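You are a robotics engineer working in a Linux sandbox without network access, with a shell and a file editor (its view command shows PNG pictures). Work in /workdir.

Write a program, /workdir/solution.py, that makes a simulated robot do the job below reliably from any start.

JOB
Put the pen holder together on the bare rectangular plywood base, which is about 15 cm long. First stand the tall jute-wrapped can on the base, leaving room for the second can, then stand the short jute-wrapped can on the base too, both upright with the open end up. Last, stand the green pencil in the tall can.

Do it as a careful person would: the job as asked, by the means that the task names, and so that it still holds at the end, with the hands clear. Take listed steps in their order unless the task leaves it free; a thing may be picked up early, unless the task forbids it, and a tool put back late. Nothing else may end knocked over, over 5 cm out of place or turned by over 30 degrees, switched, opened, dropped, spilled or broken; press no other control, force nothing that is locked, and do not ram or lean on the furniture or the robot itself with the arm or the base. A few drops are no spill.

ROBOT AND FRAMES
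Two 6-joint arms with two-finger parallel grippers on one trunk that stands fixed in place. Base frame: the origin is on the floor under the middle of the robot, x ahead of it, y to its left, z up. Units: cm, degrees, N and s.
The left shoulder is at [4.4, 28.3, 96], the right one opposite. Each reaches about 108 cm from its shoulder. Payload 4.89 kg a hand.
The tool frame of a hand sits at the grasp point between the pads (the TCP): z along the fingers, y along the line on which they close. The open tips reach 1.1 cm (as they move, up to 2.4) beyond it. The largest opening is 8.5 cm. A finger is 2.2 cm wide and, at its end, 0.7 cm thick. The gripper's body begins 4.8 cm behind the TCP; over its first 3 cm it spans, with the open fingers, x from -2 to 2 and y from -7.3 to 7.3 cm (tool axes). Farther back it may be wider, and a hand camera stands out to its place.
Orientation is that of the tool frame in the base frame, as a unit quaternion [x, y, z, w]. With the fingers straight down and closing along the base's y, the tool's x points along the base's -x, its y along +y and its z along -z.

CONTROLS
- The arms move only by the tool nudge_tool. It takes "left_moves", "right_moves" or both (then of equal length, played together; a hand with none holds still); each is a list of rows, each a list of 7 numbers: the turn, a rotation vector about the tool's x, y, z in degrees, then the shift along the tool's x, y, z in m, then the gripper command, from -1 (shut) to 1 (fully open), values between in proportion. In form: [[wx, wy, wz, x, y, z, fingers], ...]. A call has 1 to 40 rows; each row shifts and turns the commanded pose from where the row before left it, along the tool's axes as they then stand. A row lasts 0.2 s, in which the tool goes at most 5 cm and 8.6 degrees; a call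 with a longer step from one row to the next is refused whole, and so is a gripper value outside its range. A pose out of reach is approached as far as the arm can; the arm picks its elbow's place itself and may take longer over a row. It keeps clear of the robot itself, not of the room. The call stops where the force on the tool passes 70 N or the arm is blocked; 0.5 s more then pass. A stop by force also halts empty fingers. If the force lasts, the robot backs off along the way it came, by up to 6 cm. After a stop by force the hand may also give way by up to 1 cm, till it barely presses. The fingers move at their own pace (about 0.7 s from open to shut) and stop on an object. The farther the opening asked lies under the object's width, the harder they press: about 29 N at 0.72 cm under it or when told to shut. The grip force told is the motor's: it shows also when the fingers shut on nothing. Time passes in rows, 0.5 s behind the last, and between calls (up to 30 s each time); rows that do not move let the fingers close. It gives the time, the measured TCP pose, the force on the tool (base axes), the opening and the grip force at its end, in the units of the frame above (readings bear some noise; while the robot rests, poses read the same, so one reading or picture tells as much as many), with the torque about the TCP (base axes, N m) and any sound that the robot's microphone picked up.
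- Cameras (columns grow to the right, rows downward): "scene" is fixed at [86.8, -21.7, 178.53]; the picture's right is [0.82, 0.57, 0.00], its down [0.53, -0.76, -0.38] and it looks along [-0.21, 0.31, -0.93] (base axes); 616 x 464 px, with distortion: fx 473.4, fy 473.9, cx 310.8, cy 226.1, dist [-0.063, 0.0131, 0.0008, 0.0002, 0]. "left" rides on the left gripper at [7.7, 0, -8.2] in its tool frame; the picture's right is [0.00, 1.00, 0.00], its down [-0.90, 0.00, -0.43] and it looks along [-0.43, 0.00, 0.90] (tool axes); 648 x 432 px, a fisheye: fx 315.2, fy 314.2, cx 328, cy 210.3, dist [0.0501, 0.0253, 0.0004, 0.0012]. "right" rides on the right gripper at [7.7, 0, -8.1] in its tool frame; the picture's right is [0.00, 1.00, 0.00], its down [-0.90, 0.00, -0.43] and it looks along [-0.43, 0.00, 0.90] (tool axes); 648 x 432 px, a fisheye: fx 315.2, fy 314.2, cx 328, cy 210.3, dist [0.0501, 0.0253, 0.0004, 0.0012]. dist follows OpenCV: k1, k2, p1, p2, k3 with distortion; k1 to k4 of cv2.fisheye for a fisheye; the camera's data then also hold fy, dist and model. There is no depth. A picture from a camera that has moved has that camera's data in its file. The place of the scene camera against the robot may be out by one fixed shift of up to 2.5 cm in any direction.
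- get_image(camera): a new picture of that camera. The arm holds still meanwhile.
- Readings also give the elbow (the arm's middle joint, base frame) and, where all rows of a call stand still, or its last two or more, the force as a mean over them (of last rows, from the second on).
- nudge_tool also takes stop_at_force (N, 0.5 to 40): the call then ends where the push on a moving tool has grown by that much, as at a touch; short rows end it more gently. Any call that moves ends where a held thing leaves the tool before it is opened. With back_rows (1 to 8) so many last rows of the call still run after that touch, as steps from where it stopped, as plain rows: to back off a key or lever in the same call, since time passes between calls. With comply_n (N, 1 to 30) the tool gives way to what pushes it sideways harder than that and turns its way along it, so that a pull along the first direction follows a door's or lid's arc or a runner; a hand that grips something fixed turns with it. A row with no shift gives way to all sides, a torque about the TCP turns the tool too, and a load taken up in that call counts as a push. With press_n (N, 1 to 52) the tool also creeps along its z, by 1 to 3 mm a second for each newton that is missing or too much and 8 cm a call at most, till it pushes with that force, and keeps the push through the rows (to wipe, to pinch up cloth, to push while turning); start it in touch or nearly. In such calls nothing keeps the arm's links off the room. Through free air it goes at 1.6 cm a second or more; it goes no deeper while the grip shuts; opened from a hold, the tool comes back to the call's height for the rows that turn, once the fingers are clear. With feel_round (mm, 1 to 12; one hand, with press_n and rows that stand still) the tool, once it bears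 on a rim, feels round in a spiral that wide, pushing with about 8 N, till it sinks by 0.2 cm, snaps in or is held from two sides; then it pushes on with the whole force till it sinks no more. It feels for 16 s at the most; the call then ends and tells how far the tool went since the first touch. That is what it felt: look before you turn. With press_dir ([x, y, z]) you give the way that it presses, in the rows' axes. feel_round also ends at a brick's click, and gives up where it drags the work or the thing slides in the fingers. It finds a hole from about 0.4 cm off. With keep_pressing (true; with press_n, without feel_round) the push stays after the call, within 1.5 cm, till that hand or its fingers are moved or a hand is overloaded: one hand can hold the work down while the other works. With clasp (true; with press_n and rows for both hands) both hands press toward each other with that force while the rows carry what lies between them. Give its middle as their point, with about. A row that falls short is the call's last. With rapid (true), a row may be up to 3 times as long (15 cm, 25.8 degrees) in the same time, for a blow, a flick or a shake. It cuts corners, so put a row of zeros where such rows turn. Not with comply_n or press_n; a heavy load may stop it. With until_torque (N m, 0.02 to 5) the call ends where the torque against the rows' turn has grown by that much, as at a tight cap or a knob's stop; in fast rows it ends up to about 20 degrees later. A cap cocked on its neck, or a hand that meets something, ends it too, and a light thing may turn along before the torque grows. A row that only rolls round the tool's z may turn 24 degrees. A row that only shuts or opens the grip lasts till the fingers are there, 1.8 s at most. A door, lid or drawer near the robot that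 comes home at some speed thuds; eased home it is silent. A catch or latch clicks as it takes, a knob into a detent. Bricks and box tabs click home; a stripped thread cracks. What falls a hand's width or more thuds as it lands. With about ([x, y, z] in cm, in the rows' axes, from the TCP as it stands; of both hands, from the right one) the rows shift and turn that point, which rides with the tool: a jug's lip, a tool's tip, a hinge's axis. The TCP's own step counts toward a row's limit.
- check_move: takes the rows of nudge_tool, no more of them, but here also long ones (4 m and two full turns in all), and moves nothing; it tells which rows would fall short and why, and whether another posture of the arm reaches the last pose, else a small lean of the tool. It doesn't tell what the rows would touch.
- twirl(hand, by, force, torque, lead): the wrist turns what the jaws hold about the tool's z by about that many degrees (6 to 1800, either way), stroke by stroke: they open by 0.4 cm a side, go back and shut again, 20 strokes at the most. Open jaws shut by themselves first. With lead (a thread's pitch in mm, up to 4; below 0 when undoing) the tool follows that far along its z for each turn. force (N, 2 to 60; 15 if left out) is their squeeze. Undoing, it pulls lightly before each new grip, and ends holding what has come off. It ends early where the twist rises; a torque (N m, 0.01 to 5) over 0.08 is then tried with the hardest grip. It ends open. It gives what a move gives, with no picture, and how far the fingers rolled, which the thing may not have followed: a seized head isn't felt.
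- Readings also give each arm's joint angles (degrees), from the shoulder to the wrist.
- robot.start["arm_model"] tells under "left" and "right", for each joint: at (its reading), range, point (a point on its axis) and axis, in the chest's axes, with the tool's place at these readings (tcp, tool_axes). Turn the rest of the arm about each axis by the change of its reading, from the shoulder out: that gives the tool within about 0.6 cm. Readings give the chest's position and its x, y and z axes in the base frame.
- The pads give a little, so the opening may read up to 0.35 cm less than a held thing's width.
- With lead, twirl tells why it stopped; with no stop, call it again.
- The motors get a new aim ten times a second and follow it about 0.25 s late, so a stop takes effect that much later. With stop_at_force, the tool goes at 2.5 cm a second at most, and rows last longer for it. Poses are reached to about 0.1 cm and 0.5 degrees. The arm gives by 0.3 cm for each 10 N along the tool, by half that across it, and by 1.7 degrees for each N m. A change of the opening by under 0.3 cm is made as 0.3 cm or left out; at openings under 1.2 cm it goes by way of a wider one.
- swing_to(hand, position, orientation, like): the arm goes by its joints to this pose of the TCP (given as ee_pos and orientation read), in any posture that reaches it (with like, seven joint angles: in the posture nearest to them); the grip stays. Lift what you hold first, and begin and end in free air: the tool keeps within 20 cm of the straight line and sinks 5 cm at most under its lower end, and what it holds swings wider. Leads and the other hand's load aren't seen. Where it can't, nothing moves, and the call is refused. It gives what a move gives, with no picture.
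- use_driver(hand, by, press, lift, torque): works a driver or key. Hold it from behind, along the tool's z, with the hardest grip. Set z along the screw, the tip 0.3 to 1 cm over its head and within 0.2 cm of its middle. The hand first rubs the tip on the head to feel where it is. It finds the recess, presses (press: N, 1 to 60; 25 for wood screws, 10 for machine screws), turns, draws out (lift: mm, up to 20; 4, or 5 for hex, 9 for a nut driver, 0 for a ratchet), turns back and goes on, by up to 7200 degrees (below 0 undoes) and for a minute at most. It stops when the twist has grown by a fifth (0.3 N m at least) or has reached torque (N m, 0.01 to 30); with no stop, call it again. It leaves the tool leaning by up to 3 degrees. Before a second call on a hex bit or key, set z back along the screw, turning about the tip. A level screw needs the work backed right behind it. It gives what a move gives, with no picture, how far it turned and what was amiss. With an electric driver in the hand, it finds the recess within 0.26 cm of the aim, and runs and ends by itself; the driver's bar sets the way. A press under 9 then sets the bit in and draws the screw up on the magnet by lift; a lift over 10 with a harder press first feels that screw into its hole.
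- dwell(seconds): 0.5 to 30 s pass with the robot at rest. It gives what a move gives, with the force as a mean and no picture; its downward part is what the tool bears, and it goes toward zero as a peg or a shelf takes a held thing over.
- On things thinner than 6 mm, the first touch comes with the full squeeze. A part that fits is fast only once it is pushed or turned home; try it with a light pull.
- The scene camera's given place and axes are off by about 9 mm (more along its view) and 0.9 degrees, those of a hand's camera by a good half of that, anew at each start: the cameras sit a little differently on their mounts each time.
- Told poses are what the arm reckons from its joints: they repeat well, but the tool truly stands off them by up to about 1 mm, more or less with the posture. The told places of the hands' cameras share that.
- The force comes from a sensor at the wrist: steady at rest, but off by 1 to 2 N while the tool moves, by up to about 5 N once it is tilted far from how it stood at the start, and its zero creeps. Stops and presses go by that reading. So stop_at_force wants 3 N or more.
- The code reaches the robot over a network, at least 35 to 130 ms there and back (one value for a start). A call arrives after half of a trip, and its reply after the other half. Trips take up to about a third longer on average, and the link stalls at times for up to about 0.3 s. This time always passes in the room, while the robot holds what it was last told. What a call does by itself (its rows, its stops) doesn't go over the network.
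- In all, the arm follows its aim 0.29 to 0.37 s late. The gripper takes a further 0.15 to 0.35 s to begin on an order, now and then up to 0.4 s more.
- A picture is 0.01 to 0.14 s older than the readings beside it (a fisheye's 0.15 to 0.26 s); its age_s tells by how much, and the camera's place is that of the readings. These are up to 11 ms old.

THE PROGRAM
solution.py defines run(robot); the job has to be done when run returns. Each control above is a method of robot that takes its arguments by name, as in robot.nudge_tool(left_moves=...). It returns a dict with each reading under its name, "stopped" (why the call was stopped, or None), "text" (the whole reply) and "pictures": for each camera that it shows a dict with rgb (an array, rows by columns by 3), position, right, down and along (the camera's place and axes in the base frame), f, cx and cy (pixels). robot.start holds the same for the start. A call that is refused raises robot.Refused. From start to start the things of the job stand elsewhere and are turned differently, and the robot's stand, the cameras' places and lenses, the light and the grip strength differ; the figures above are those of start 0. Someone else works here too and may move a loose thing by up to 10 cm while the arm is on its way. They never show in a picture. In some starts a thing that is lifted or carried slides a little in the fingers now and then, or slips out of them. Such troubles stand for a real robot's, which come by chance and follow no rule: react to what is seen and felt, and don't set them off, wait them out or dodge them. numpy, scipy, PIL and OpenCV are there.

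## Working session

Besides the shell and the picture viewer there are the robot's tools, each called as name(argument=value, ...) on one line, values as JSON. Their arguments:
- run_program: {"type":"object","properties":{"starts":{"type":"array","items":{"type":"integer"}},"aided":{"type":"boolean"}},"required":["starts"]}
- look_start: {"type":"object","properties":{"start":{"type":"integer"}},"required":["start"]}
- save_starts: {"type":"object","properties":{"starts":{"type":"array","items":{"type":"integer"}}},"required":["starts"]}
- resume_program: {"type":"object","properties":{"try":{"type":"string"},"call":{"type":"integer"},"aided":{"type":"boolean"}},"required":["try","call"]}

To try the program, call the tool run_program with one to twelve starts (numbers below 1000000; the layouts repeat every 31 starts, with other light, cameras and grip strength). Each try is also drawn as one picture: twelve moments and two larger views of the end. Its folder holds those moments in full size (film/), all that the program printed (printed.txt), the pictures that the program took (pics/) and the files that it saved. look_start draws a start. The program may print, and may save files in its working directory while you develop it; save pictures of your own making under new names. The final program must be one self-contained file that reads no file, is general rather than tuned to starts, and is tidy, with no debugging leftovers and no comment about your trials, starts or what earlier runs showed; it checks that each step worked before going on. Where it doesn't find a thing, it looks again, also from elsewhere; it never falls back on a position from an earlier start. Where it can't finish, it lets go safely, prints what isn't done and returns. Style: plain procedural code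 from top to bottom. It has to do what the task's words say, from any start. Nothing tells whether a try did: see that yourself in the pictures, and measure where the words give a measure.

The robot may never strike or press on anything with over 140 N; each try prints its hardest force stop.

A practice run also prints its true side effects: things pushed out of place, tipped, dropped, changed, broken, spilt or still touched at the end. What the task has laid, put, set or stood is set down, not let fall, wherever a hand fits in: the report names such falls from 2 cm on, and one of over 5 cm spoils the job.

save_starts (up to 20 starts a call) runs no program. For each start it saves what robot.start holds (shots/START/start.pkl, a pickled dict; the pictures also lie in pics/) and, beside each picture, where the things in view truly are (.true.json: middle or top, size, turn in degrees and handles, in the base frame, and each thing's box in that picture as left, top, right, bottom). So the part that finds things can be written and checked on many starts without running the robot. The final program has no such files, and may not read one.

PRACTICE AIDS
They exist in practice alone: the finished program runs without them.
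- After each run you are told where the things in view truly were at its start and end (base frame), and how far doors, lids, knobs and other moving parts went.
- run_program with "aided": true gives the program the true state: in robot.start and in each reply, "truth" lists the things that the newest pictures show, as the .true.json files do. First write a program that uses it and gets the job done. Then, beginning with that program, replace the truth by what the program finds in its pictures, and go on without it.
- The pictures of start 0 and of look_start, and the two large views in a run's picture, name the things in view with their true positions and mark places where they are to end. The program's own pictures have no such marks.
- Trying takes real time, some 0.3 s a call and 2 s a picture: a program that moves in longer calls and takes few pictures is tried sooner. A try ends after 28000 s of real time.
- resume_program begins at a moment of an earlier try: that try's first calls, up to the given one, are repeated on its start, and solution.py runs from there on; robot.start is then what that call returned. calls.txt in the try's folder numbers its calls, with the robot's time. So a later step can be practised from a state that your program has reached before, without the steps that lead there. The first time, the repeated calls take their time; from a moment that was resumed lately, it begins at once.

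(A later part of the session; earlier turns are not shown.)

```bash
cd /workdir; cat build.sh; wc -l src/*.py; cat src/a_head.py src/b1_cam.py
```

```text
cd /workdir/src; cat a_head.py b1_cam.py b2_see.py c_plan.py d_job.py "$@" > ../solution.py
   85 src/a_head.py
  129 src/b1_cam.py
  252 src/b2_see.py
   42 src/b_truth.py
  380 src/c_plan.py
  354 src/d_job.py
   15 src/data.py
   67 src/e_dev.py
   20 src/t1.py
   14 src/t2.py
   13 src/t3.py
   12 src/t4.py
   22 src/t5.py
   16 src/t6.py
   19 src/t7.py
 1440 total
"""Puts the pen holder together: the tall can and the short can on the base, the pencil in the tall can.

Lengths are in cm, angles in degrees, places in the base frame.
A hand's pose is [x, y, z, heading, pitch]; the line on which the fingers close stays level. The heading is
the side on which the hand's camera stands, and a positive pitch tilts the fingers from straight down toward it.
A thing's place is (centre, axis); the axis points to a can's open end, along the pencil or along the base.
All that is known about the robot and the table is kept in one dict, `world`.
"""
import itertools

import cv2
import numpy as np
from scipy.ndimage import map_coordinates
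from scipy.optimize import least_squares
from scipy.spatial import ConvexHull, cKDTree
from scipy.spatial.transform import Rotation

HANDS = ("left", "right")
CAMERAS = ("scene", "left", "right")
UP = np.array([0.0, 0.0, 1.0])
FULL_OPENING = 8.5
FAR_LIMIT = 122  # nothing farther ahead can be reached

TALL, SHORT, PENCIL, BASE = "tall can", "short can", "pencil", "base"
CANS = (TALL, SHORT)
LENGTH = {TALL: 11.7, SHORT: 7.0, PENCIL: 17.2, BASE: 14.0}
RADIUS = {TALL: 2.85, SHORT: 2.8, PENCIL: 0.38}
BASE_WIDTH, BASE_THICKNESS = 8.0, 0.6
CAN_FLOOR = 1.0  # the inner floor's height over a can's foot
MOUTH_RADIUS, MOUTH_DEPTH = 2.37, 0.1  # the copper-coloured circle inside a can's rim
RIM_COVER = 0.1  # how much of that circle's radius the rim hides when seen at 45 degrees
GREEN_LENGTH = 13.8  # the pencil's painted part
SLOT_OFFSET = 3.35  # from the middle of the base to the middle of each can
CARRY_HEIGHT = 2.0  # of a carried can's foot over the table


# ---------------------------------------------------------------- geometry

def unit(v):
    return v / (np.linalg.norm(v, axis=-1, keepdims=True) + 1e-12)


def level(angle):
    """The level unit vector with this bearing."""
    a = np.radians(angle)
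    return np.stack([np.cos(a), np.sin(a), np.zeros_like(a)], axis=-1)


def bearing(v):
    return np.degrees(np.arctan2(v[..., 1], v[..., 0]))


def wrap(angle):
    return (angle + 180) % 360 - 180


def flat_distance(a, b):
    return np.linalg.norm(a[..., :2] - b[..., :2], axis=-1)


def tool_axes(pose):
    """The tool's x, y and z as columns, for one pose or many."""
    ahead, pitch = level(pose[..., 3]), np.radians(pose[..., 4:5])
    x = ahead * np.cos(pitch) + UP * np.sin(pitch)
    z = ahead * np.sin(pitch) - UP * np.cos(pitch)
    return np.stack([x, np.cross(z, x), z], axis=-1)


def shifted(pose, shift):
    moved = np.array(pose, float)
    moved[..., :3] += shift
    return moved


def is_upright(place):
    return abs(place[1][2]) > 0.7


def ring(axis, count):
    """Unit vectors spread evenly round an axis."""
    u = unit(np.cross(axis, level(0.0) if abs(axis[2]) > 0.7 else UP))
    turns = np.linspace(0, 2 * np.pi, count, endpoint=False)[:, None]
    return np.cos(turns) * u + np.sin(turns) * np.cross(axis, u)


# ---------------------------------------------------------------- cameras

def corrected(picture, error):
    """A view: the picture with its camera shifted and turned, in its own axes, by the six numbers of `error`."""
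    axes = np.column_stack([picture["right"], picture["down"], picture["along"]])
    turn = Rotation.from_rotvec(error[3:], degrees=True).as_matrix()
    return {**picture, "origin": picture["position"] + axes @ error[:3], "axes": axes @ turn}


def project(view, points):
    """Pixel columns and rows of points; those far outside the field of view get (-9, -9)."""
    local = (points - view["origin"]) @ view["axes"]
    depth = np.maximum(local[..., 2], 1e-3)
    x, y, k = local[..., 0] / depth, local[..., 1] / depth, view["dist"]
    r2 = x * x + y * y + 1e-12
    if view["model"] == "fisheye":
        angle = np.arctan(np.sqrt(r2))
        scale = angle * np.polyval([k[3], k[2], k[1], k[0], 1], angle**2) / np.sqrt(r2)
        x, y, limit = x * scale, y * scale, 16
    else:
        scale = np.polyval([k[4], k[1], k[0], 1], r2) + 2 * (k[2] * y + k[3] * x)
        x, y, limit = x * scale + k[3] * r2, y * scale + k[2] * r2, 1.7
    pixels = np.stack([view["f"] * x + view["cx"], view["fy"] * y + view["cy"]], axis=-1)
    return np.where((r2 < limit)[..., None], pixels, -9.0)


def rays(view, pixels):
    matrix = np.array([[view["f"], 0, view["cx"]], [0, view["fy"], view["cy"]], [0, 0, 1]])
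    lens = cv2.fisheye if view["model"] == "fisheye" else cv2
    flat = lens.undistortPoints(np.array(pixels, float).reshape(-1, 1, 2), matrix, np.array(view["dist"], float))[:, 0]
    return unit(np.column_stack([flat, np.ones(len(flat))])) @ view["axes"].T


def at_height(view, directions, height):
    return view["origin"] + directions * (height - view["origin"][2]) / directions[..., 2:]


def sample(view, layer, points):
    """The layer's values where the points show, NaN outside the picture."""
    pixels = project(view, points)
    return map_coordinates(layer, [pixels[..., 1], pixels[..., 0]], order=1, cval=np.nan)


def work_area(height, cell):
    """A level grid of points over all that lies in front of the robot within reach; rows go with y."""
    x, y = np.meshgrid(np.arange(45, FAR_LIMIT, cell), np.arange(-62, 62, cell))
    return np.stack([x, y, np.full_like(x, height)], axis=-1)


def blur(image, sigma):
    return cv2.GaussianBlur(image, (0, 0), sigma)


def grain(view, grid):
    """The fine pattern of the surface as seen from straight above."""
    brightness = sample(view, np.log(blur(view["rgb"].astype(np.float32).mean(axis=2), 0.6) + 20), grid)
    return np.clip(np.nan_to_num(blur(brightness, 0.7) - blur(brightness, 2.5)), -0.04, 0.04)


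def rough_table_height(scene, hand_views):
    """The height at which the scene camera and the hand cameras see the same pattern."""
    heights, scores = np.arange(60.0, 100.0), []
    for height in heights:
        grid = work_area(height, 0.5)
        pattern = grain(scene, grid)[8:-8, 8:-8]
        scores.append(sum(cv2.matchTemplate(grain(view, grid), pattern, cv2.TM_CCORR_NORMED).max() for view in hand_views))
    return heights[np.argmax(scores)]


def match_table(scene, view, height, search):
    """Pairs of points, one for each view, at which they show the same patch of the table."""
    cell, half = 0.2, 16
    grid, wide = work_area(height, cell), half + int(search / cell)
    ours, theirs = grain(scene, grid), grain(view, grid)
    pairs = []
    for row, col in itertools.product(*(range(wide, size - wide - 1, 18) for size in ours.shape)):
        patch = ours[row - half:row + half + 1, col - half:col + half + 1]
        window = theirs[row - wide:row + wide + 1, col - wide:col + wide + 1]
        if not patch.all() or not theirs[row, col]:
            continue
        score = cv2.matchTemplate(window, patch, cv2.TM_CCOEFF_NORMED)
        _, peak, _, (x, y) = cv2.minMaxLoc(score)
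        if peak > 0.6 and 0 < min(x, y) and max(x, y) < len(score) - 1:
            before, after = np.array([score[y, x - 1], score[y - 1, x]]), np.array([score[y, x + 1], score[y + 1, x]])
            shift = np.array([x, y]) - (wide - half) + (after - before) / (2 * (2 * peak - before - after) + 1e-9)
            pairs.append([grid[row, col], grid[row, col] + np.append(cell * shift, 0)])
    return np.reshape(pairs, (-1, 2, 3))


def calibration_misses(unknowns, scene_picture, matches):
    """The matched patches' places on the table, and how far apart the two cameras see each."""
    errors, height = dict(zip(CAMERAS, unknowns[:18].reshape(3, 6))), unknowns[18]
    scene = corrected(scene_picture, errors["scene"])
    ours, theirs = [], []
    for camera, picture, scene_pixels, pixels in matches:
        view = corrected(picture, errors[camera])
        ours.append(at_height(scene, rays(scene, scene_pixels), height))
        theirs.append(at_height(view, rays(view, pixels), height))
    return np.vstack(ours), (np.vstack(theirs) - np.vstack(ours))[:, :2]


def calibration_residuals(unknowns, scene_picture, matches):
    usual_errors = np.repeat([2.0, 1.0, 0.6, 0.6, 0.6, 0.6], 3)
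    return np.append(calibration_misses(unknowns, scene_picture, matches)[1], 0.05 * unknowns[:18] / usual_errors)


def calibrate(world, scene_picture, shots):
    """Finds the cameras' mounting errors and the table's height from the table's pattern; tells whether it could."""
    for search in (5.0, 1.2, 0.6):
        scene = corrected(scene_picture, world["error"]["scene"])
        matches = []
        for camera, picture in shots:
            view = corrected(picture, world["error"][camera])
            pairs = match_table(scene, view, world["table"], search)
            if len(pairs):
                matches.append((camera, picture, project(scene, pairs[:, 0]), project(view, pairs[:, 1])))
        if not matches:
            return False
        unknowns = np.append([world["error"][camera] for camera in CAMERAS], world["table"])
        for loss in ("soft_l1", "cauchy"):
            unknowns = least_squares(calibration_residuals, unknowns, args=(scene_picture, matches),
                                     loss=loss, f_scale=0.08, max_nfev=40).x
        world["error"], world["table"] = dict(zip(CAMERAS, unknowns[:18].reshape(3, 6))), unknowns[18]
    points, misses = calibration_misses(unknowns, scene_picture, matches)
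    agree = np.linalg.norm(misses, axis=1) < 0.15
    world["table_points"] = np.unique(points[agree].round(2), axis=0)
    return agree.sum() > 100 and agree.mean() > 0.6
```

```bash
cd /workdir; cat src/b2_see.py
```

```text
# ---------------------------------------------------------------- finding things in a picture

def make_view(world, camera, picture):
    """The calibrated view, with colour layers that are zero on the table's own colour."""
    view = corrected(picture, world["error"][camera])
    rgb = blur(view["rgb"].astype(np.float32), 0.7)
    table = np.column_stack([sample(view, rgb[..., i], world["table_points"]) for i in range(3)])
    table = table[table.min(axis=1) > 70]
    if len(table) < 20:
        table = rgb[rgb.min(axis=2) >= np.median(rgb.min(axis=2))]
    red, green, blue = np.moveaxis(np.log(rgb / np.median(table, axis=0) + 0.06), 2, 0)
    return {**view, "light": green, "warm": red - blue, "red": red - green,
            "green": np.minimum(green - red, 1.2 * (green - blue))}


def pixel_size(view, point):
    return np.linalg.norm(point - view["origin"]) / view["f"]


def copper_outlines(view):
    """For each patch coloured like the inside of a can, the rays through its outline."""
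    mask = ((view["warm"] > 0.75) & (view["red"] > 0.25)).astype(np.uint8)
    mask = cv2.morphologyEx(mask, cv2.MORPH_OPEN, np.ones((3, 3), np.uint8))
    outlines = []
    for contour in cv2.findContours(mask, cv2.RETR_EXTERNAL, cv2.CHAIN_APPROX_NONE)[0]:
        pixels = contour[:, 0] + 1.2 * unit(contour[:, 0] - contour[:, 0].mean(axis=0))
        pixels = pixels[np.all((pixels > 1) & (pixels < np.array(mask.shape[::-1]) - 2), axis=1)]
        if len(pixels) > 25:
            outlines.append(rays(view, pixels))
    return outlines


def fit_mouth(view, outline, mouth_from, guess):
    """Fits a can's mouth to an outline; `mouth_from` makes its (centre, axis) from the numbers that are free.

    Returns the centre, the axis and the share of the rim that the outline follows.
    """
    def spokes(numbers):
        centre, axis = mouth_from(numbers)
        reach = ((centre - view["origin"]) @ axis) / np.minimum(outline @ axis, -0.05)
        return view["origin"] + reach[:, None] * outline - centre

    def misses(numbers):
        slant = np.arccos(np.clip(-outline @ mouth_from(numbers)[1], 0.3, 1))
        return np.linalg.norm(spokes(numbers), axis=1) - MOUTH_RADIUS + RIM_COVER * np.tan(slant)

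    def angles(numbers):
        return misses(numbers) / pixel_size(view, mouth_from(numbers)[0])

    numbers = least_squares(angles, guess, loss="soft_l1", max_nfev=30).x
    numbers = least_squares(angles, numbers, loss="cauchy", max_nfev=30).x
    centre, axis = mouth_from(numbers)
    on_rim = unit(spokes(numbers)[np.abs(misses(numbers)) < 0.06 + 1.3 * pixel_size(view, centre)])
    covered = np.any(ring(axis, 24) @ on_rim.T > np.cos(np.radians(10)), axis=1)
    return centre, axis, covered.mean()


def over_base(world, point, margin):
    if BASE not in world["places"]:
        return False
    centre, axis = world["places"][BASE]
    along, across = abs((point - centre) @ axis), abs((point - centre) @ np.cross(UP, axis))
    return (along < LENGTH[BASE] / 2 + margin) & (across < BASE_WIDTH / 2 + margin)


def beyond_table(world, points):
    """How far points lie outside the part of the table top that has been seen; below zero inside it."""
    edges = ConvexHull(world["table_points"][:, :2]).equations
    return np.max(points[..., :2] @ edges[:, :2].T + edges[:, 2], axis=-1)


def is_wrapped(view, place):
    """Whether the wall of a can that stands here has the colour of jute."""
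    facing = level(bearing(view["origin"] - place[0]) + np.arange(-45, 46, 15))
    wall = place[0] + RADIUS[SHORT] * facing + np.arange(-2, 2.1, 0.5)[:, None, None] * UP
    return np.mean(sample(view, view["red"], wall) > 0.05) > 0.3


def standing_cans(world, view, outline):
    """The place of each can whose mouth this outline could be. From afar, both cans may fit."""
    toward = unit(outline.mean(axis=0))
    if toward[2] > -0.3 or view["origin"][2] < world["table"] + LENGTH[TALL] + 2:
        return {}
    mouth, _, share = fit_mouth(view, outline, lambda n: (n, UP), at_height(view, toward, world["table"] + 8))
    known, new = {}, {}
    for name in CANS:
        top = at_height(view, mouth - view["origin"], world["table"] + LENGTH[name] - MOUTH_DEPTH)
        if over_base(world, top, 0):
            top = at_height(view, mouth - view["origin"], top[2] + BASE_THICKNESS)
        place = (top - UP * (LENGTH[name] / 2 - MOUTH_DEPTH), UP)
        size_error = np.linalg.norm(top - mouth) / np.linalg.norm(top - view["origin"])
        if size_error > 0.07 + 0.15 * pixel_size(view, top):
            continue
        change = flat_distance(top, world["places"][name][0]) if name in world["places"] else np.inf
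        if share > 0.75 and change < 1.5:
            known[name] = place
        elif share > 0.4 and change < 0.6:
            known[name] = world["places"][name]
        elif share > 0.75 and top[0] < FAR_LIMIT and is_wrapped(view, place):
            new[name] = place
    return known or new


def points_at(view, outline, point):
    return np.linalg.norm(np.cross(point - view["origin"], unit(outline.mean(axis=0)))) < 4


def find_cans(world, view):
    outlines, held = copper_outlines(view), world["held"] and world["held"][0]
    if held in CANS:
        centre, axis = held_place(world)
        outlines = [outline for outline in outlines if not points_at(view, outline, centre + axis * LENGTH[held] / 2)]
    found = {}
    for options in sorted((standing_cans(world, view, outline) for outline in outlines), key=len):
        options = {name: place for name, place in options.items() if name not in found and name != held}
        if len(options) == 1:
            found.update(options)
    return found


def find_fallen_can(world, view, name):
    """A can that lies on its side with its mouth toward the camera."""
    height = world["table"] + RADIUS[name]
    for outline in copper_outlines(view):
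        toward = unit(outline.mean(axis=0))
        if toward[2] > -0.2 or len(outline) < 80 or standing_cans(world, view, outline):
            continue
        guesses = [[*at_height(view, toward, height)[:2], bearing(-toward) + turn] for turn in (-50, 0, 50)]
        fits = [fit_mouth(view, outline, lambda n: (np.append(n[:2], height), level(n[2])), guess) for guess in guesses]
        mouth, axis, share = max(fits, key=lambda fit: fit[2])
        if share > 0.85:
            return mouth - axis * LENGTH[name] / 2, axis
    return None


def base_outline(place):
    """Points round the base's top edge, and the outward direction at each."""
    centre, axis = place
    across = np.cross(UP, axis)
    points, normals = [], []
    for normal, depth, along, width in ((axis, LENGTH[BASE], across, BASE_WIDTH), (across, BASE_WIDTH, axis, LENGTH[BASE])):
        for side, step in itertools.product((1, -1), np.arange(0.5, width - 0.4, 0.5) - width / 2):
            points.append(centre + side * normal * depth / 2 + step * along)
            normals.append(side * normal)
    return np.array(points), np.array(normals)


def fit_base(view, place):
    """Fits the base's outline to the edges near it. Returns the place and the shares seen of its ends and sides."""
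    for search in (0.9, 0.5, 0.4):
        points, normals = base_outline(place)
        points[np.sum((view["origin"] - points) * normals, axis=1) > 0, 2] -= BASE_THICKNESS
        steps = np.arange(-search, search + 0.01, 0.04)
        probes = points[:, None] + steps[:, None] * normals[:, None]
        width = (0.1 + pixel_size(view, place[0])) * normals[:, None]
        warm = np.clip(view["warm"], 0.02, 0.4)
        drop = np.nan_to_num(sum(sample(view, warm, probes - k * width) - sample(view, warm, probes + k * width)
                                 for k in (0.5, 1)) / 2)
        offsets, sharp = steps[drop.argmax(axis=1)], drop.max(axis=1) > 0.04
        effect = np.column_stack([normals[:, :2], np.cross(points - place[0], normals)[:, 2] * np.pi / 180])
        change = np.zeros(3)
        for _ in range(10):
            weighted = effect.T * sharp / (1 + ((effect @ change - offsets) / 0.1) ** 2)
            change = np.linalg.solve(weighted @ effect + np.diag([0.3, 0.3, 0.003]), weighted @ offsets)
        place = (place[0] + np.append(change[:2], 0), level(bearing(place[1]) + change[2]))
    seen = sharp & (np.abs(effect @ change - offsets) < 0.1 + 0.4 * pixel_size(view, place[0]))
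    ends = np.abs(normals @ place[1]) > 0.5
    return place, seen[ends].mean(), seen[~ends].mean()


def base_guesses(world, view):
    """The likeliest places for the base: where a wood-coloured rectangle of its size stands out."""
    cell = 0.5
    grid = work_area(world["table"] + BASE_THICKNESS, cell)
    wood = np.nan_to_num(np.interp(sample(view, view["warm"], grid), [0.05, 0.25, 0.5, 0.7], [0, 1, 1, 0]))
    x, y = np.meshgrid(*[np.arange(-20, 21) * cell] * 2)
    turns, scores = np.arange(0.0, 180, 5), []
    for cos, sin, _ in level(turns):
        beyond = np.maximum(np.abs(x * cos + y * sin) - LENGTH[BASE] / 2, np.abs(y * cos - x * sin) - BASE_WIDTH / 2)
        inside, border = beyond < 0, (beyond > 0) & (beyond < 1.2)
        scores.append(cv2.filter2D(wood, -1, inside / inside.sum() - border / border.sum()))
    best, guesses = np.max(scores, axis=0), []
    while len(guesses) < 4 and best.max() > 0.2:
        row, col = np.unravel_index(best.argmax(), best.shape)
        guesses.append((grid[row, col], level(turns[np.argmax([score[row, col] for score in scores])])))
        best[flat_distance(grid, grid[row, col]) < 4] = 0
    return guesses


def find_base(world, view):
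    last = [world["places"][BASE]] if BASE in world["places"] else []
    fits = [fit_base(view, guess) for guess in last + base_guesses(world, view)]
    fits = [(ends + 2 * sides, place) for place, ends, sides in fits if ends > 0.35 and sides > 0.55]
    return max(fits, key=lambda fit: fit[0])[1] if fits else None


def green_lines(view, grid):
    """The thin green streaks on a plane grid of points, each as (centre, axis, length)."""
    green = np.nan_to_num(sample(view, view["green"], grid))
    count, labels = cv2.connectedComponents((blur(green, 1) > 0.09).astype(np.uint8))
    lines = []
    for label in np.flatnonzero(np.bincount(labels[green > 0.14], minlength=count)[1:] > 30) + 1:
        points, weights = grid[labels == label], np.clip(green[labels == label], 0, 0.3) ** 3
        centre = np.average(points, axis=0, weights=weights)
        spreads, directions = np.linalg.eigh(np.cov(points.T, aweights=weights))
        axis = directions[:, 2]
        along = (points[weights > 0.13 ** 3] - centre) @ axis
        if np.sqrt(spreads[1]) < 0.5:
            lines.append((centre + axis * (along.min() + along.max()) / 2, axis, np.ptp(along)))
    return lines


def find_lying_pencil(world, view):
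    for centre, axis, length in green_lines(view, work_area(world["table"] + RADIUS[PENCIL], 0.15)):
        if abs(length - GREEN_LENGTH) < 1.3:
            return centre, axis
    return None


def find_standing_pencil(world, views):
    """The pencil's place in the tall can, if two of the views show it sticking out in the same way."""
    floor = world["places"][TALL][0] + UP * (CAN_FLOOR - LENGTH[TALL] / 2)
    offsets = np.vstack([radius * ring(UP, count) for radius, count in ((0, 1), (0.7, 12), (1.4, 24), (2.1, 36))])
    feet, mouths = floor + offsets[::3, None], floor + UP * (LENGTH[TALL] - CAN_FLOOR) + offsets[None]
    axes = unit(mouths - feet)
    shaft = mouths[..., None, :] + np.linspace(0.3, 3.3, 12)[:, None] * axes[..., None, :]
    shares = [np.mean(sample(view, view["green"], shaft) > 0.06, axis=-1) for view in views]
    second_best = np.sort(shares, axis=0)[-2]
    i, j = np.unravel_index(second_best.argmax(), second_best.shape)
    return (feet[i, 0] + axes[i, j] * LENGTH[PENCIL] / 2, axes[i, j]) if second_best[i, j] > 0.5 else None


def map_clutter(world, views):
    """Points on and over the table that no view shows as bare table, the things of the job left out."""
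    points = np.vstack([work_area(world["table"] + height, 0.8).reshape(-1, 3) for height in np.arange(0.4, 9, 1.0)])
    points = points[beyond_table(world, points) < 0]
    bare, shown = np.zeros(len(points), bool), np.zeros(len(points))
    for view in views:
        light, warm, red = (sample(view, view[layer], points) for layer in ("light", "warm", "red"))
        coloured = (np.abs(warm) > 0.3) | (np.abs(red) > 0.2)
        bare |= (light > -0.7) & ~coloured
        shown += coloured
    points = points[~bare & (shown >= 3)]
    for name, (centre, axis) in world["places"].items():
        if name == BASE:
            points = points[~over_base(world, points, 1.5)]
        else:
            along = np.clip((points - centre) @ axis, -LENGTH[name] / 2, LENGTH[name] / 2)
            points = points[flat_distance(points, centre + along[:, None] * axis) > RADIUS[name] + 1.5]
    return points
```

```bash
cd /workdir; cat src/c_plan.py
```

```text
# ---------------------------------------------------------------- reach and clearance

def arm_dimensions(start, hand):
    model = start["arm_model"][hand]
    point, axis = np.array(model["point"]), np.array(model["axis"])
    picture, axes = start["pictures"][hand], Rotation.from_quat(start[hand + "_orientation"]).as_matrix()
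    return {
        "camera": ((picture["position"] - start[hand + "_ee_pos"]) @ axes, picture["along"] @ axes),
        "foot": point[0] + start["chest position"],
        "upper": np.linalg.norm(np.cross(point[3] - point[1], axis[1])),
        "fore": np.linalg.norm(np.cross(point[4] - point[3], axis[1])),
        "side": (point[5] - point[0]) @ axis[1],
        "link": abs((point[6] - point[5]) @ axis[5]),
        "tool": abs((model["tcp"] - point[5]) @ axis[6]),
    }


def arm_posture(arm, poses):
    """For each pose: the degrees left to the nearest limit of the arm, and points along its wrist and forearm."""
    axes = tool_axes(poses)
    x, z = axes[..., 0], axes[..., 2]
    wrist = poses[:, :3] - arm["tool"] * z
    offset = np.clip(arm["side"] / flat_distance(wrist, arm["foot"]), -1, 1)
    swing = bearing(wrist - arm["foot"]) - np.degrees(np.arcsin(offset))
    normal = level(swing + 90)
    link = unit(np.cross(z, normal))
    knuckle = wrist - arm["link"] * link
    fore_end = knuckle - arm["side"] * normal
    span = np.linalg.norm(fore_end - arm["foot"], axis=1)
    upper, fore = arm["upper"], arm["fore"]
    bend = np.degrees(np.arccos(np.clip((span**2 - upper**2 - fore**2) / (2 * upper * fore), -1, 1)))
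    roll = np.degrees(np.arctan2(np.sum(np.cross(link, x) * z, axis=1), -np.sum(link * x, axis=1)))
    turned = poses[:, 3] - 180 - swing
    roll = turned + wrap(roll - turned)
    sideways = np.degrees(np.arcsin(np.clip(np.abs(np.sum(z * normal, axis=1)), 0, 1)))
    inward = np.degrees(np.arctan2(-np.sum(z * level(swing), axis=1), -z[:, 2]))
    slack = np.min([bend - 8, 150 - bend, 2 * (172 - np.abs(roll)), 65 - sideways, 50 - inward], axis=0)

    line = unit(fore_end - arm["foot"])
    along = np.minimum((span**2 + upper**2 - fore**2) / (2 * span), upper)[:, None]
    elbow = arm["foot"] + along * line + np.sqrt(upper**2 - along**2) * np.cross(line, normal)
    points = [wrist - 2 * z, (wrist + knuckle) / 2, knuckle - 2 * link, (knuckle + fore_end) / 2]
    points += [fore_end + share * (elbow - fore_end) for share in np.linspace(0, 0.75, 6)]
    return slack, np.stack(points, axis=1)


def tip_reach(opening):
    """How far the fingertips reach beyond the TCP."""
    return 2.4 - 1.3 * (opening / FULL_OPENING) ** 2


def hand_spheres(opening):
    """Spheres [x, y, z, radius] in the tool frame that cover the fingers, the gripper and its camera."""
    half, tip = opening / 2, tip_reach(opening)
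    side = [[x, half + radius - 0.1, tip - back, radius]
            for x in (-0.55, 0.55) for back, radius in ((0.55, 0.55), (1.5, 0.75), (2.6, 0.8))]
    side += [[0, half + 0.8, tip - 3.8, 1.4], [0, half + 1.8, tip - 5.6, 1.8], [0, half / 2 + 3.7, tip - 7.5, 1.9],
             [0, 5.4, -8.8, 2.0], [0, 2.4, -6.8, 2.3], [-4.5, 1, -9.5, 2.2], [-4.5, 1, -12.5, 2.2]]
    middle = [[0, 0, -6.8, 2.3], [8.3, 0, -9.5, 2.4], [5.3, 0, -11, 1.6]] + [[0, 0, z, 4.4] for z in (-11.5, -16, -21)]
    return np.vstack([side, np.multiply(side, [1, -1, 1, 1]), middle])


def rod_points(name, place, inset=0.0):
    """Points on the wall of a can or the pencil, or that much inside it."""
    centre, axis = place
    wall = (RADIUS[name] - inset) * ring(axis, 3 if name == PENCIL else 16)
    steps = np.linspace(-1, 1, int(LENGTH[name] / 1.2))[:, None, None] * (LENGTH[name] / 2 - inset)
    return (centre + steps * axis + wall).reshape(-1, 3)


def arm_points(world, hand):
    """Points on the outside of a hand, its wrist and its forearm, as they stand now."""
    position, axes = hand_frame(world, hand)
    spheres = hand_spheres(FULL_OPENING)
    links = arm_posture(world["arm"][hand], hand_pose(world, hand)[None])[1][0]
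    centres = np.vstack([position + spheres[:, :3] @ axes.T, links])
    radii = np.append(spheres[:, 3], np.full(len(links), 5.5)) + 2
    return (centres[:, None] + radii[:, None, None] * np.vstack([np.eye(3), -np.eye(3)])).reshape(-1, 3)


def obstacles(world, places, without=None, arm=None):
    """A search tree of points on the clutter, on the cans and the pencil at these places, and on an arm."""
    parts = [rod_points(name, place) for name, place in places.items() if name not in (BASE, without)]
    parts += [arm_points(world, arm)] if arm else []
    return cKDTree(np.vstack(parts + [world["clutter"]]))


def pose_costs(world, hand, poses, spheres, tree, room):
    """How awkward each pose is: infinite out of reach or in collision, high with less than `room` to spare."""
    slack, links = arm_posture(world["arm"][hand], poses)
    costs = np.full(len(poses), np.inf)
    able = slack > 0
    if not able.any():
        return costs
    poses, slack, links = poses[able], slack[able], links[able]
    centres = poses[:, None, :3] + np.einsum("nij,kj->nki", tool_axes(poses), spheres[:, :3])
    hand_gap = np.min(tree.query(centres, distance_upper_bound=10)[0] - spheres[:, 3], axis=1)
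    link_gap = np.min(tree.query(links, distance_upper_bound=12)[0], axis=1) - 5.5
    gap = np.minimum(hand_gap, link_gap)
    heights = centres[..., 2] - spheres[:, 3] - world["table"]
    body_height = heights[:, spheres[:, 3] > 1.5].min(axis=1)
    link_height = links[..., 2].min(axis=1) - 4.5 - world["table"]
    cost = (np.maximum(1 - slack / 25, 0) ** 2 * 6 + np.maximum(1 - gap / room, 0) ** 2 * 12
            + np.maximum(1 - link_height / 10, 0) ** 2 * 8 + np.maximum(1 - body_height / 3, 0) ** 2 * 6)
    clear = (gap > 0.3) & (link_height > 1.5) & (body_height > 0.6) & (heights.min(axis=1) > -0.3)
    costs[able] = np.where(clear, cost, np.inf)
    return costs


# ---------------------------------------------------------------- planning

def holds(name):
    """Ways to hold a thing: [how far up its axis, the hand's pitch if the thing stood upright, cost]."""
    if name == PENCIL:
        standing = [[5.0, pitch, abs(pitch - 72) / 8] for pitch in range(37, 80, 7)]
    else:
        standing = [[LENGTH[name] / 2 - 2.7, pitch, abs(pitch - 35) / 15] for pitch in range(0, 64, 7)]
    lying = [[0, side * 90 + tilt, 2 + abs(tilt) / 15] for side in (1, -1) for tilt in range(-50, 51, 10)]
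    return np.array(standing + lying, float)


def stand_off(poses, height):
    """The pose that much higher on the line along which the hand comes to a thing and leaves it."""
    return shifted(poses, height * (UP - 0.7 * tool_axes(poses)[..., 2] * [1, 1, 0]))


def working_opening(name):
    return 3.0 if name == PENCIL else FULL_OPENING


def release_opening(name):
    return 2 * RADIUS[name] + 1.6


def grasps(world, name, place, tree, opening):
    """All clear poses in which a hand holds the thing at this place, as rows [pose, hand, hold, cost]."""
    centre, axis = place
    upright = is_upright(place)
    rows = []
    for index, (up_axis, pitch, cost) in enumerate(holds(name)):
        if upright:
            headings = np.arange(-45, 406, 7.5) if up_axis else []
        else:
            headings = bearing(axis * np.sign(pitch + 0.5)) + np.array([0, 360])
            pitch -= 90 * np.sign(pitch + 0.5)
        rows += [[*(centre + up_axis * axis), heading, pitch, 0, index, cost] for heading in headings]
    rows = np.array(rows)
    if name == PENCIL:
        axes = tool_axes(rows)
        tilt = np.radians(rows[:, 4:5] - 90 * upright)
        corner = tip_reach(0.8) * axes[..., 2] - 1.1 * np.sign(tilt) * axes[..., 0]
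        rows[:, :3] -= corner + 0.28 * (np.sin(tilt) * axes[..., 0] - np.cos(tilt) * axes[..., 2])
    found = []
    for index, hand in enumerate(HANDS):
        able = rows.copy()
        able[:, 5] = index
        for height, width, weight in ((0, opening, 1), (2.5, opening, 0.2), (5, opening, 0.2), (9, FULL_OPENING, 0.2)):
            poses = stand_off(able[:, :5], height)
            able[:, 7] += weight * pose_costs(world, hand, poses, hand_spheres(width), tree, 2.5)
            able = able[np.isfinite(able[:, 7])]
        found.append(able)
    return np.vstack(found)


def best_pair(takes, puts):
    """The cheapest take and put with the same hand and hold, as (cost, take, put)."""
    if len(takes) == 0 or len(puts) == 0:
        return np.inf, None, None
    same = np.all(takes[:, None, 5:7] == puts[None, :, 5:7], axis=2)
    turn = np.abs(takes[:, None, 3] - puts[None, :, 3])
    cost = np.where(same, takes[:, None, 7] + puts[None, :, 7] + (turn / 90) ** 2, np.inf)
    i, j = np.unravel_index(np.argmin(cost), cost.shape)
    return cost[i, j], takes[i], puts[j]


def ways_to_take(world, name, place, tree):
    ends = (1, -1) if name == PENCIL and not is_upright(place) else (1,)
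    return np.vstack([grasps(world, name, (place[0], end * place[1]), tree, working_opening(name)) for end in ends])


def ground_plan(world, places, without):
    """A search tree, in x and y, of all that a thing could come down on: clutter, the other things, the base's edge."""
    points = np.vstack([obstacles(world, places, without).data, base_outline(places[BASE])[0]])
    return cKDTree(points[:, :2])


def resting_places(world, places, name):
    """Free places on the table, easy to reach for both hands, where a thing can be put down for a new grip."""
    taken = ground_plan(world, places, name)
    spots = world["table_points"][beyond_table(world, world["table_points"]) < -8]
    spots = spots[flat_distance(spots, places[BASE][0]) > LENGTH[BASE] / 2]
    if name in CANS and is_upright(places[name]):
        options = [(spot + UP * LENGTH[name] / 2, UP) for spot in spots]
    else:
        options = [(spot + UP * RADIUS[name], level(turn)) for spot in spots for turn in (100.0, 180.0, 260.0)]
    costs = []
    for place in options:
        room = taken.query(rod_points(name, place)[:, :2])[0].min()
        reach = max(flat_distance(place[0], world["arm"][hand]["foot"]) for hand in HANDS)
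        costs.append(reach - 3 * min(room, 8) if room > 2 else np.inf)
    return [options[i] for i in np.argsort(costs)[:12] if np.isfinite(costs[i])]


def plan_transfer(world, places, name, goal):
    """The next pick and place on a thing's way to its goal, as (cost, take, put, resting place or None)."""
    regrip_cost = 12
    tree = obstacles(world, places, without=name)
    takes = ways_to_take(world, name, places[name], tree)
    puts = grasps(world, name, goal, tree, release_opening(name))
    best = (*best_pair(takes, puts), None)
    if len(takes) and len(puts) and best[0] > regrip_cost + takes[:, 7].min() + puts[:, 7].min():
        for rest in resting_places(world, places, name):
            between = ways_to_take(world, name, rest, tree)
            cost, take, put = best_pair(takes, between)
            cost += regrip_cost + best_pair(between, puts)[0]
            if cost < best[0]:
                best = (cost, take, put, rest)
    return best


def goal_place(world, places, name, tall_end):
    """Where a thing belongs, with the tall can toward the end of the base that `tall_end` points to."""
    if name == PENCIL:
        return places[TALL][0] + UP * (CAN_FLOOR + (LENGTH[PENCIL] - LENGTH[TALL]) / 2), UP
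    centre, axis = places[BASE]
    side = (1 if axis @ tall_end > 0 else -1) * (1 if name == TALL else -1)
    height = world["table"] + BASE_THICKNESS + LENGTH[name] / 2
    return np.append((centre + side * SLOT_OFFSET * axis)[:2], height), UP


def choose_tall_end(world):
    """The end of the base for the tall can that makes the whole job easiest."""
    ends, totals = [world["places"][BASE][1], -world["places"][BASE][1]], []
    for end in ends:
        places, total = dict(world["places"]), 0
        for name in (TALL, SHORT, PENCIL):
            goal = goal_place(world, places, name, end)
            if name in places:
                total += min(plan_transfer(world, places, name, goal)[0], 1000)
            places[name] = goal
        totals.append(total)
    return ends[np.argmin(totals)]


def pose_distance(a, b):
    return np.linalg.norm((b - a) * [1, 1, 1, 0.2, 0.3], axis=-1)


def plan_route(world, hand, goal):
    """Closely spaced poses that take the hand and its load to the goal, clear of everything; None if there are none."""
    start, foot = hand_pose(world, hand), world["arm"][hand]["foot"]
    spheres = hand_spheres(max(world["reading"][hand + "_opening"], world["opening"][hand]))
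    loaded = is_loaded(world, hand)
    if loaded:
        load = rod_points(*world["held"], inset=0.3)
        spheres = np.vstack([spheres, np.column_stack([load, np.full(len(load), 0.3)])])
    tree = obstacles(world, world["places"], arm=other_hand(hand))
    routes = []
    for lift, pull, swerve, pitch in itertools.product((0, 4, 9, 15, 24), (0, 8, 18, 32), (0, 8, -8, 16, -16), (1, 0)):
        vias = [shifted(end, pull * level(bearing(foot - end[:3]))) * [1, 1, 1, 1, pitch] for end in (start, goal)]
        for via in vias:
            via[2] = max(via[2], min(start[2], goal[2]) + lift)
        middle = shifted((vias[0] + vias[1]) / 2, swerve * level(bearing(goal - start) + 90))
        route = [start, vias[0], middle, vias[1], goal]
        routes.append((sum(map(pose_distance, route, route[1:])) + 10 * lift * loaded, route))
    best_cost, best = np.inf, None
    for length, route in sorted(routes, key=lambda entry: entry[0]):
        if length >= best_cost:
            break
        legs = [np.linspace(a, b, int(np.ceil(pose_distance(a, b) / 1.5)) + 1)[1:] for a, b in zip(route, route[1:])]
        poses = np.vstack(legs + [goal])
        if arm_posture(world["arm"][hand], poses)[0].min() > 0:
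            cost = length + 0.5 * pose_costs(world, hand, poses, spheres, tree, 4.0).sum()
            if loaded:
                cost += 3 * np.maximum(beyond_table(world, poses) + 3, 0).sum()
            if cost < best_cost:
                best_cost, best = cost, poses
    return best


def viewing_poses(world, hand, point, distance, pitches):
    """Poses in which the hand's camera looks at the point from this distance, and their costs."""
    poses = np.array([[*point, heading, pitch] for heading in range(-45, 406, 15) for pitch in pitches], float)
    mount, along = world["arm"][hand]["camera"]
    poses[:, :3] -= tool_axes(poses) @ (mount + distance * along)
    tree = obstacles(world, world["places"], arm=other_hand(hand))
    costs = pose_costs(world, hand, poses, hand_spheres(FULL_OPENING), tree, 6.0)
    costs[poses[:, 2] < world["table"] + 12] = np.inf
    return poses, costs + 0.1 * pose_distance(hand_pose(world, hand), poses)


# ---------------------------------------------------------------- moving

def other_hand(hand):
    return HANDS[1 - HANDS.index(hand)]


def is_loaded(world, hand):
    return world["held"] is not None and world["hand"] == hand


def hand_frame(world, hand):
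    reading = world["reading"]
    return np.array(reading[hand + "_ee_pos"]), Rotation.from_quat(reading[hand + "_orientation"]).as_matrix()


def hand_pose(world, hand):
    position, axes = hand_frame(world, hand)
    heading = world["heading"][hand] + wrap(bearing(axes[:, 1]) + 90 - world["heading"][hand])
    return np.array([*position, heading, np.degrees(np.arctan2(axes[2, 0], -axes[2, 2]))])


def held_place(world):
    position, axes = hand_frame(world, world["hand"])
    centre, axis = world["held"][1]
    return position + axes @ centre, axes @ axis


def move(world, hand, waypoints, step=4.0, **options):
    """Goes through the waypoints, at most `step` cm a row, easing in and out. Returns why it stopped, or None."""
    path = np.vstack([hand_pose(world, hand), *waypoints])
    legs = np.diff(path, axis=0)
    effort = np.maximum(np.linalg.norm(legs[:, :3], axis=1) / step, np.linalg.norm(legs[:, 3:], axis=1) / 7)
    marks = np.append(0, np.cumsum(effort + 1e-6))
    ramp = [0.3, 0.7] if step > 1 else []
    pace = np.cumsum(ramp + [1] * max(int(marks[-1]) + 1 - len(ramp), 0) + ramp[::-1])
    poses = np.column_stack([np.interp(pace / pace[-1] * marks[-1], marks, column) for column in path.T])
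    position, axes = hand_frame(world, hand)
    fingers = 2 * world["opening"][hand] / FULL_OPENING - 1
    rows = []
    for pose in poses:
        turn = Rotation.from_matrix(axes.T @ tool_axes(pose)).as_rotvec(degrees=True)
        turn *= min(1, 8.5 / (np.linalg.norm(turn) + 1e-9))
        rows.append(np.r_[turn, (pose[:3] - position) @ axes / 100, fingers].tolist())
        position, axes = pose[:3], axes @ Rotation.from_rotvec(turn, degrees=True).as_matrix()
    for first in range(0, len(rows), 40):
        world["reading"] = world["robot"].nudge_tool(**{hand + "_moves": rows[first:first + 40]}, **options)
        played = poses[first:first + 40]
        position, axes = hand_frame(world, hand)
        misses = np.linalg.norm(played[:, :3] - position, axis=1) + 10 * np.abs(tool_axes(played) - axes).sum((1, 2))
        world["heading"][hand] = played[np.argmin(misses), 3]
        if world["reading"]["stopped"]:
            break
    return world["reading"]["stopped"]


def travel(world, hand, goal):
    """Goes to the goal by a clear route; tells whether it got there."""
    route = plan_route(world, hand, goal)
    if route is None or move(world, hand, route):
        return False
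    return pose_distance(hand_pose(world, hand), goal) < 1.5


def set_fingers(world, hand, opening):
    world["opening"][hand] = opening
    row = [0.0] * 6 + [2 * opening / FULL_OPENING - 1]
    world["reading"] = world["robot"].nudge_tool(**{hand + "_moves": [row] * 3})


def park(world, hand):
    """Draws the hand back in front of its own shoulder, out of the way of the other arm and the scene camera."""
    pose = hand_pose(world, hand)
    foot = world["arm"][hand]["foot"]
    goal = np.array([foot[0] + 48, 0.9 * foot[1], world["table"] + 32, np.clip(pose[3], 50, 310), 0])
    if flat_distance(pose, goal) > 3:
        travel(world, hand, goal)


def use_hand(world, hand):
    """Only one hand works over the table at a time."""
    park(world, other_hand(hand))
    world["hand"] = hand


def lower_to_touch(world, hand, pose, margin):
    """Goes down slowly through the pose, at most `margin` beyond it; tells whether it felt a touch."""
    return bool(move(world, hand, [shifted(pose, -margin * UP)], step=0.12, stop_at_force=3.5))
```

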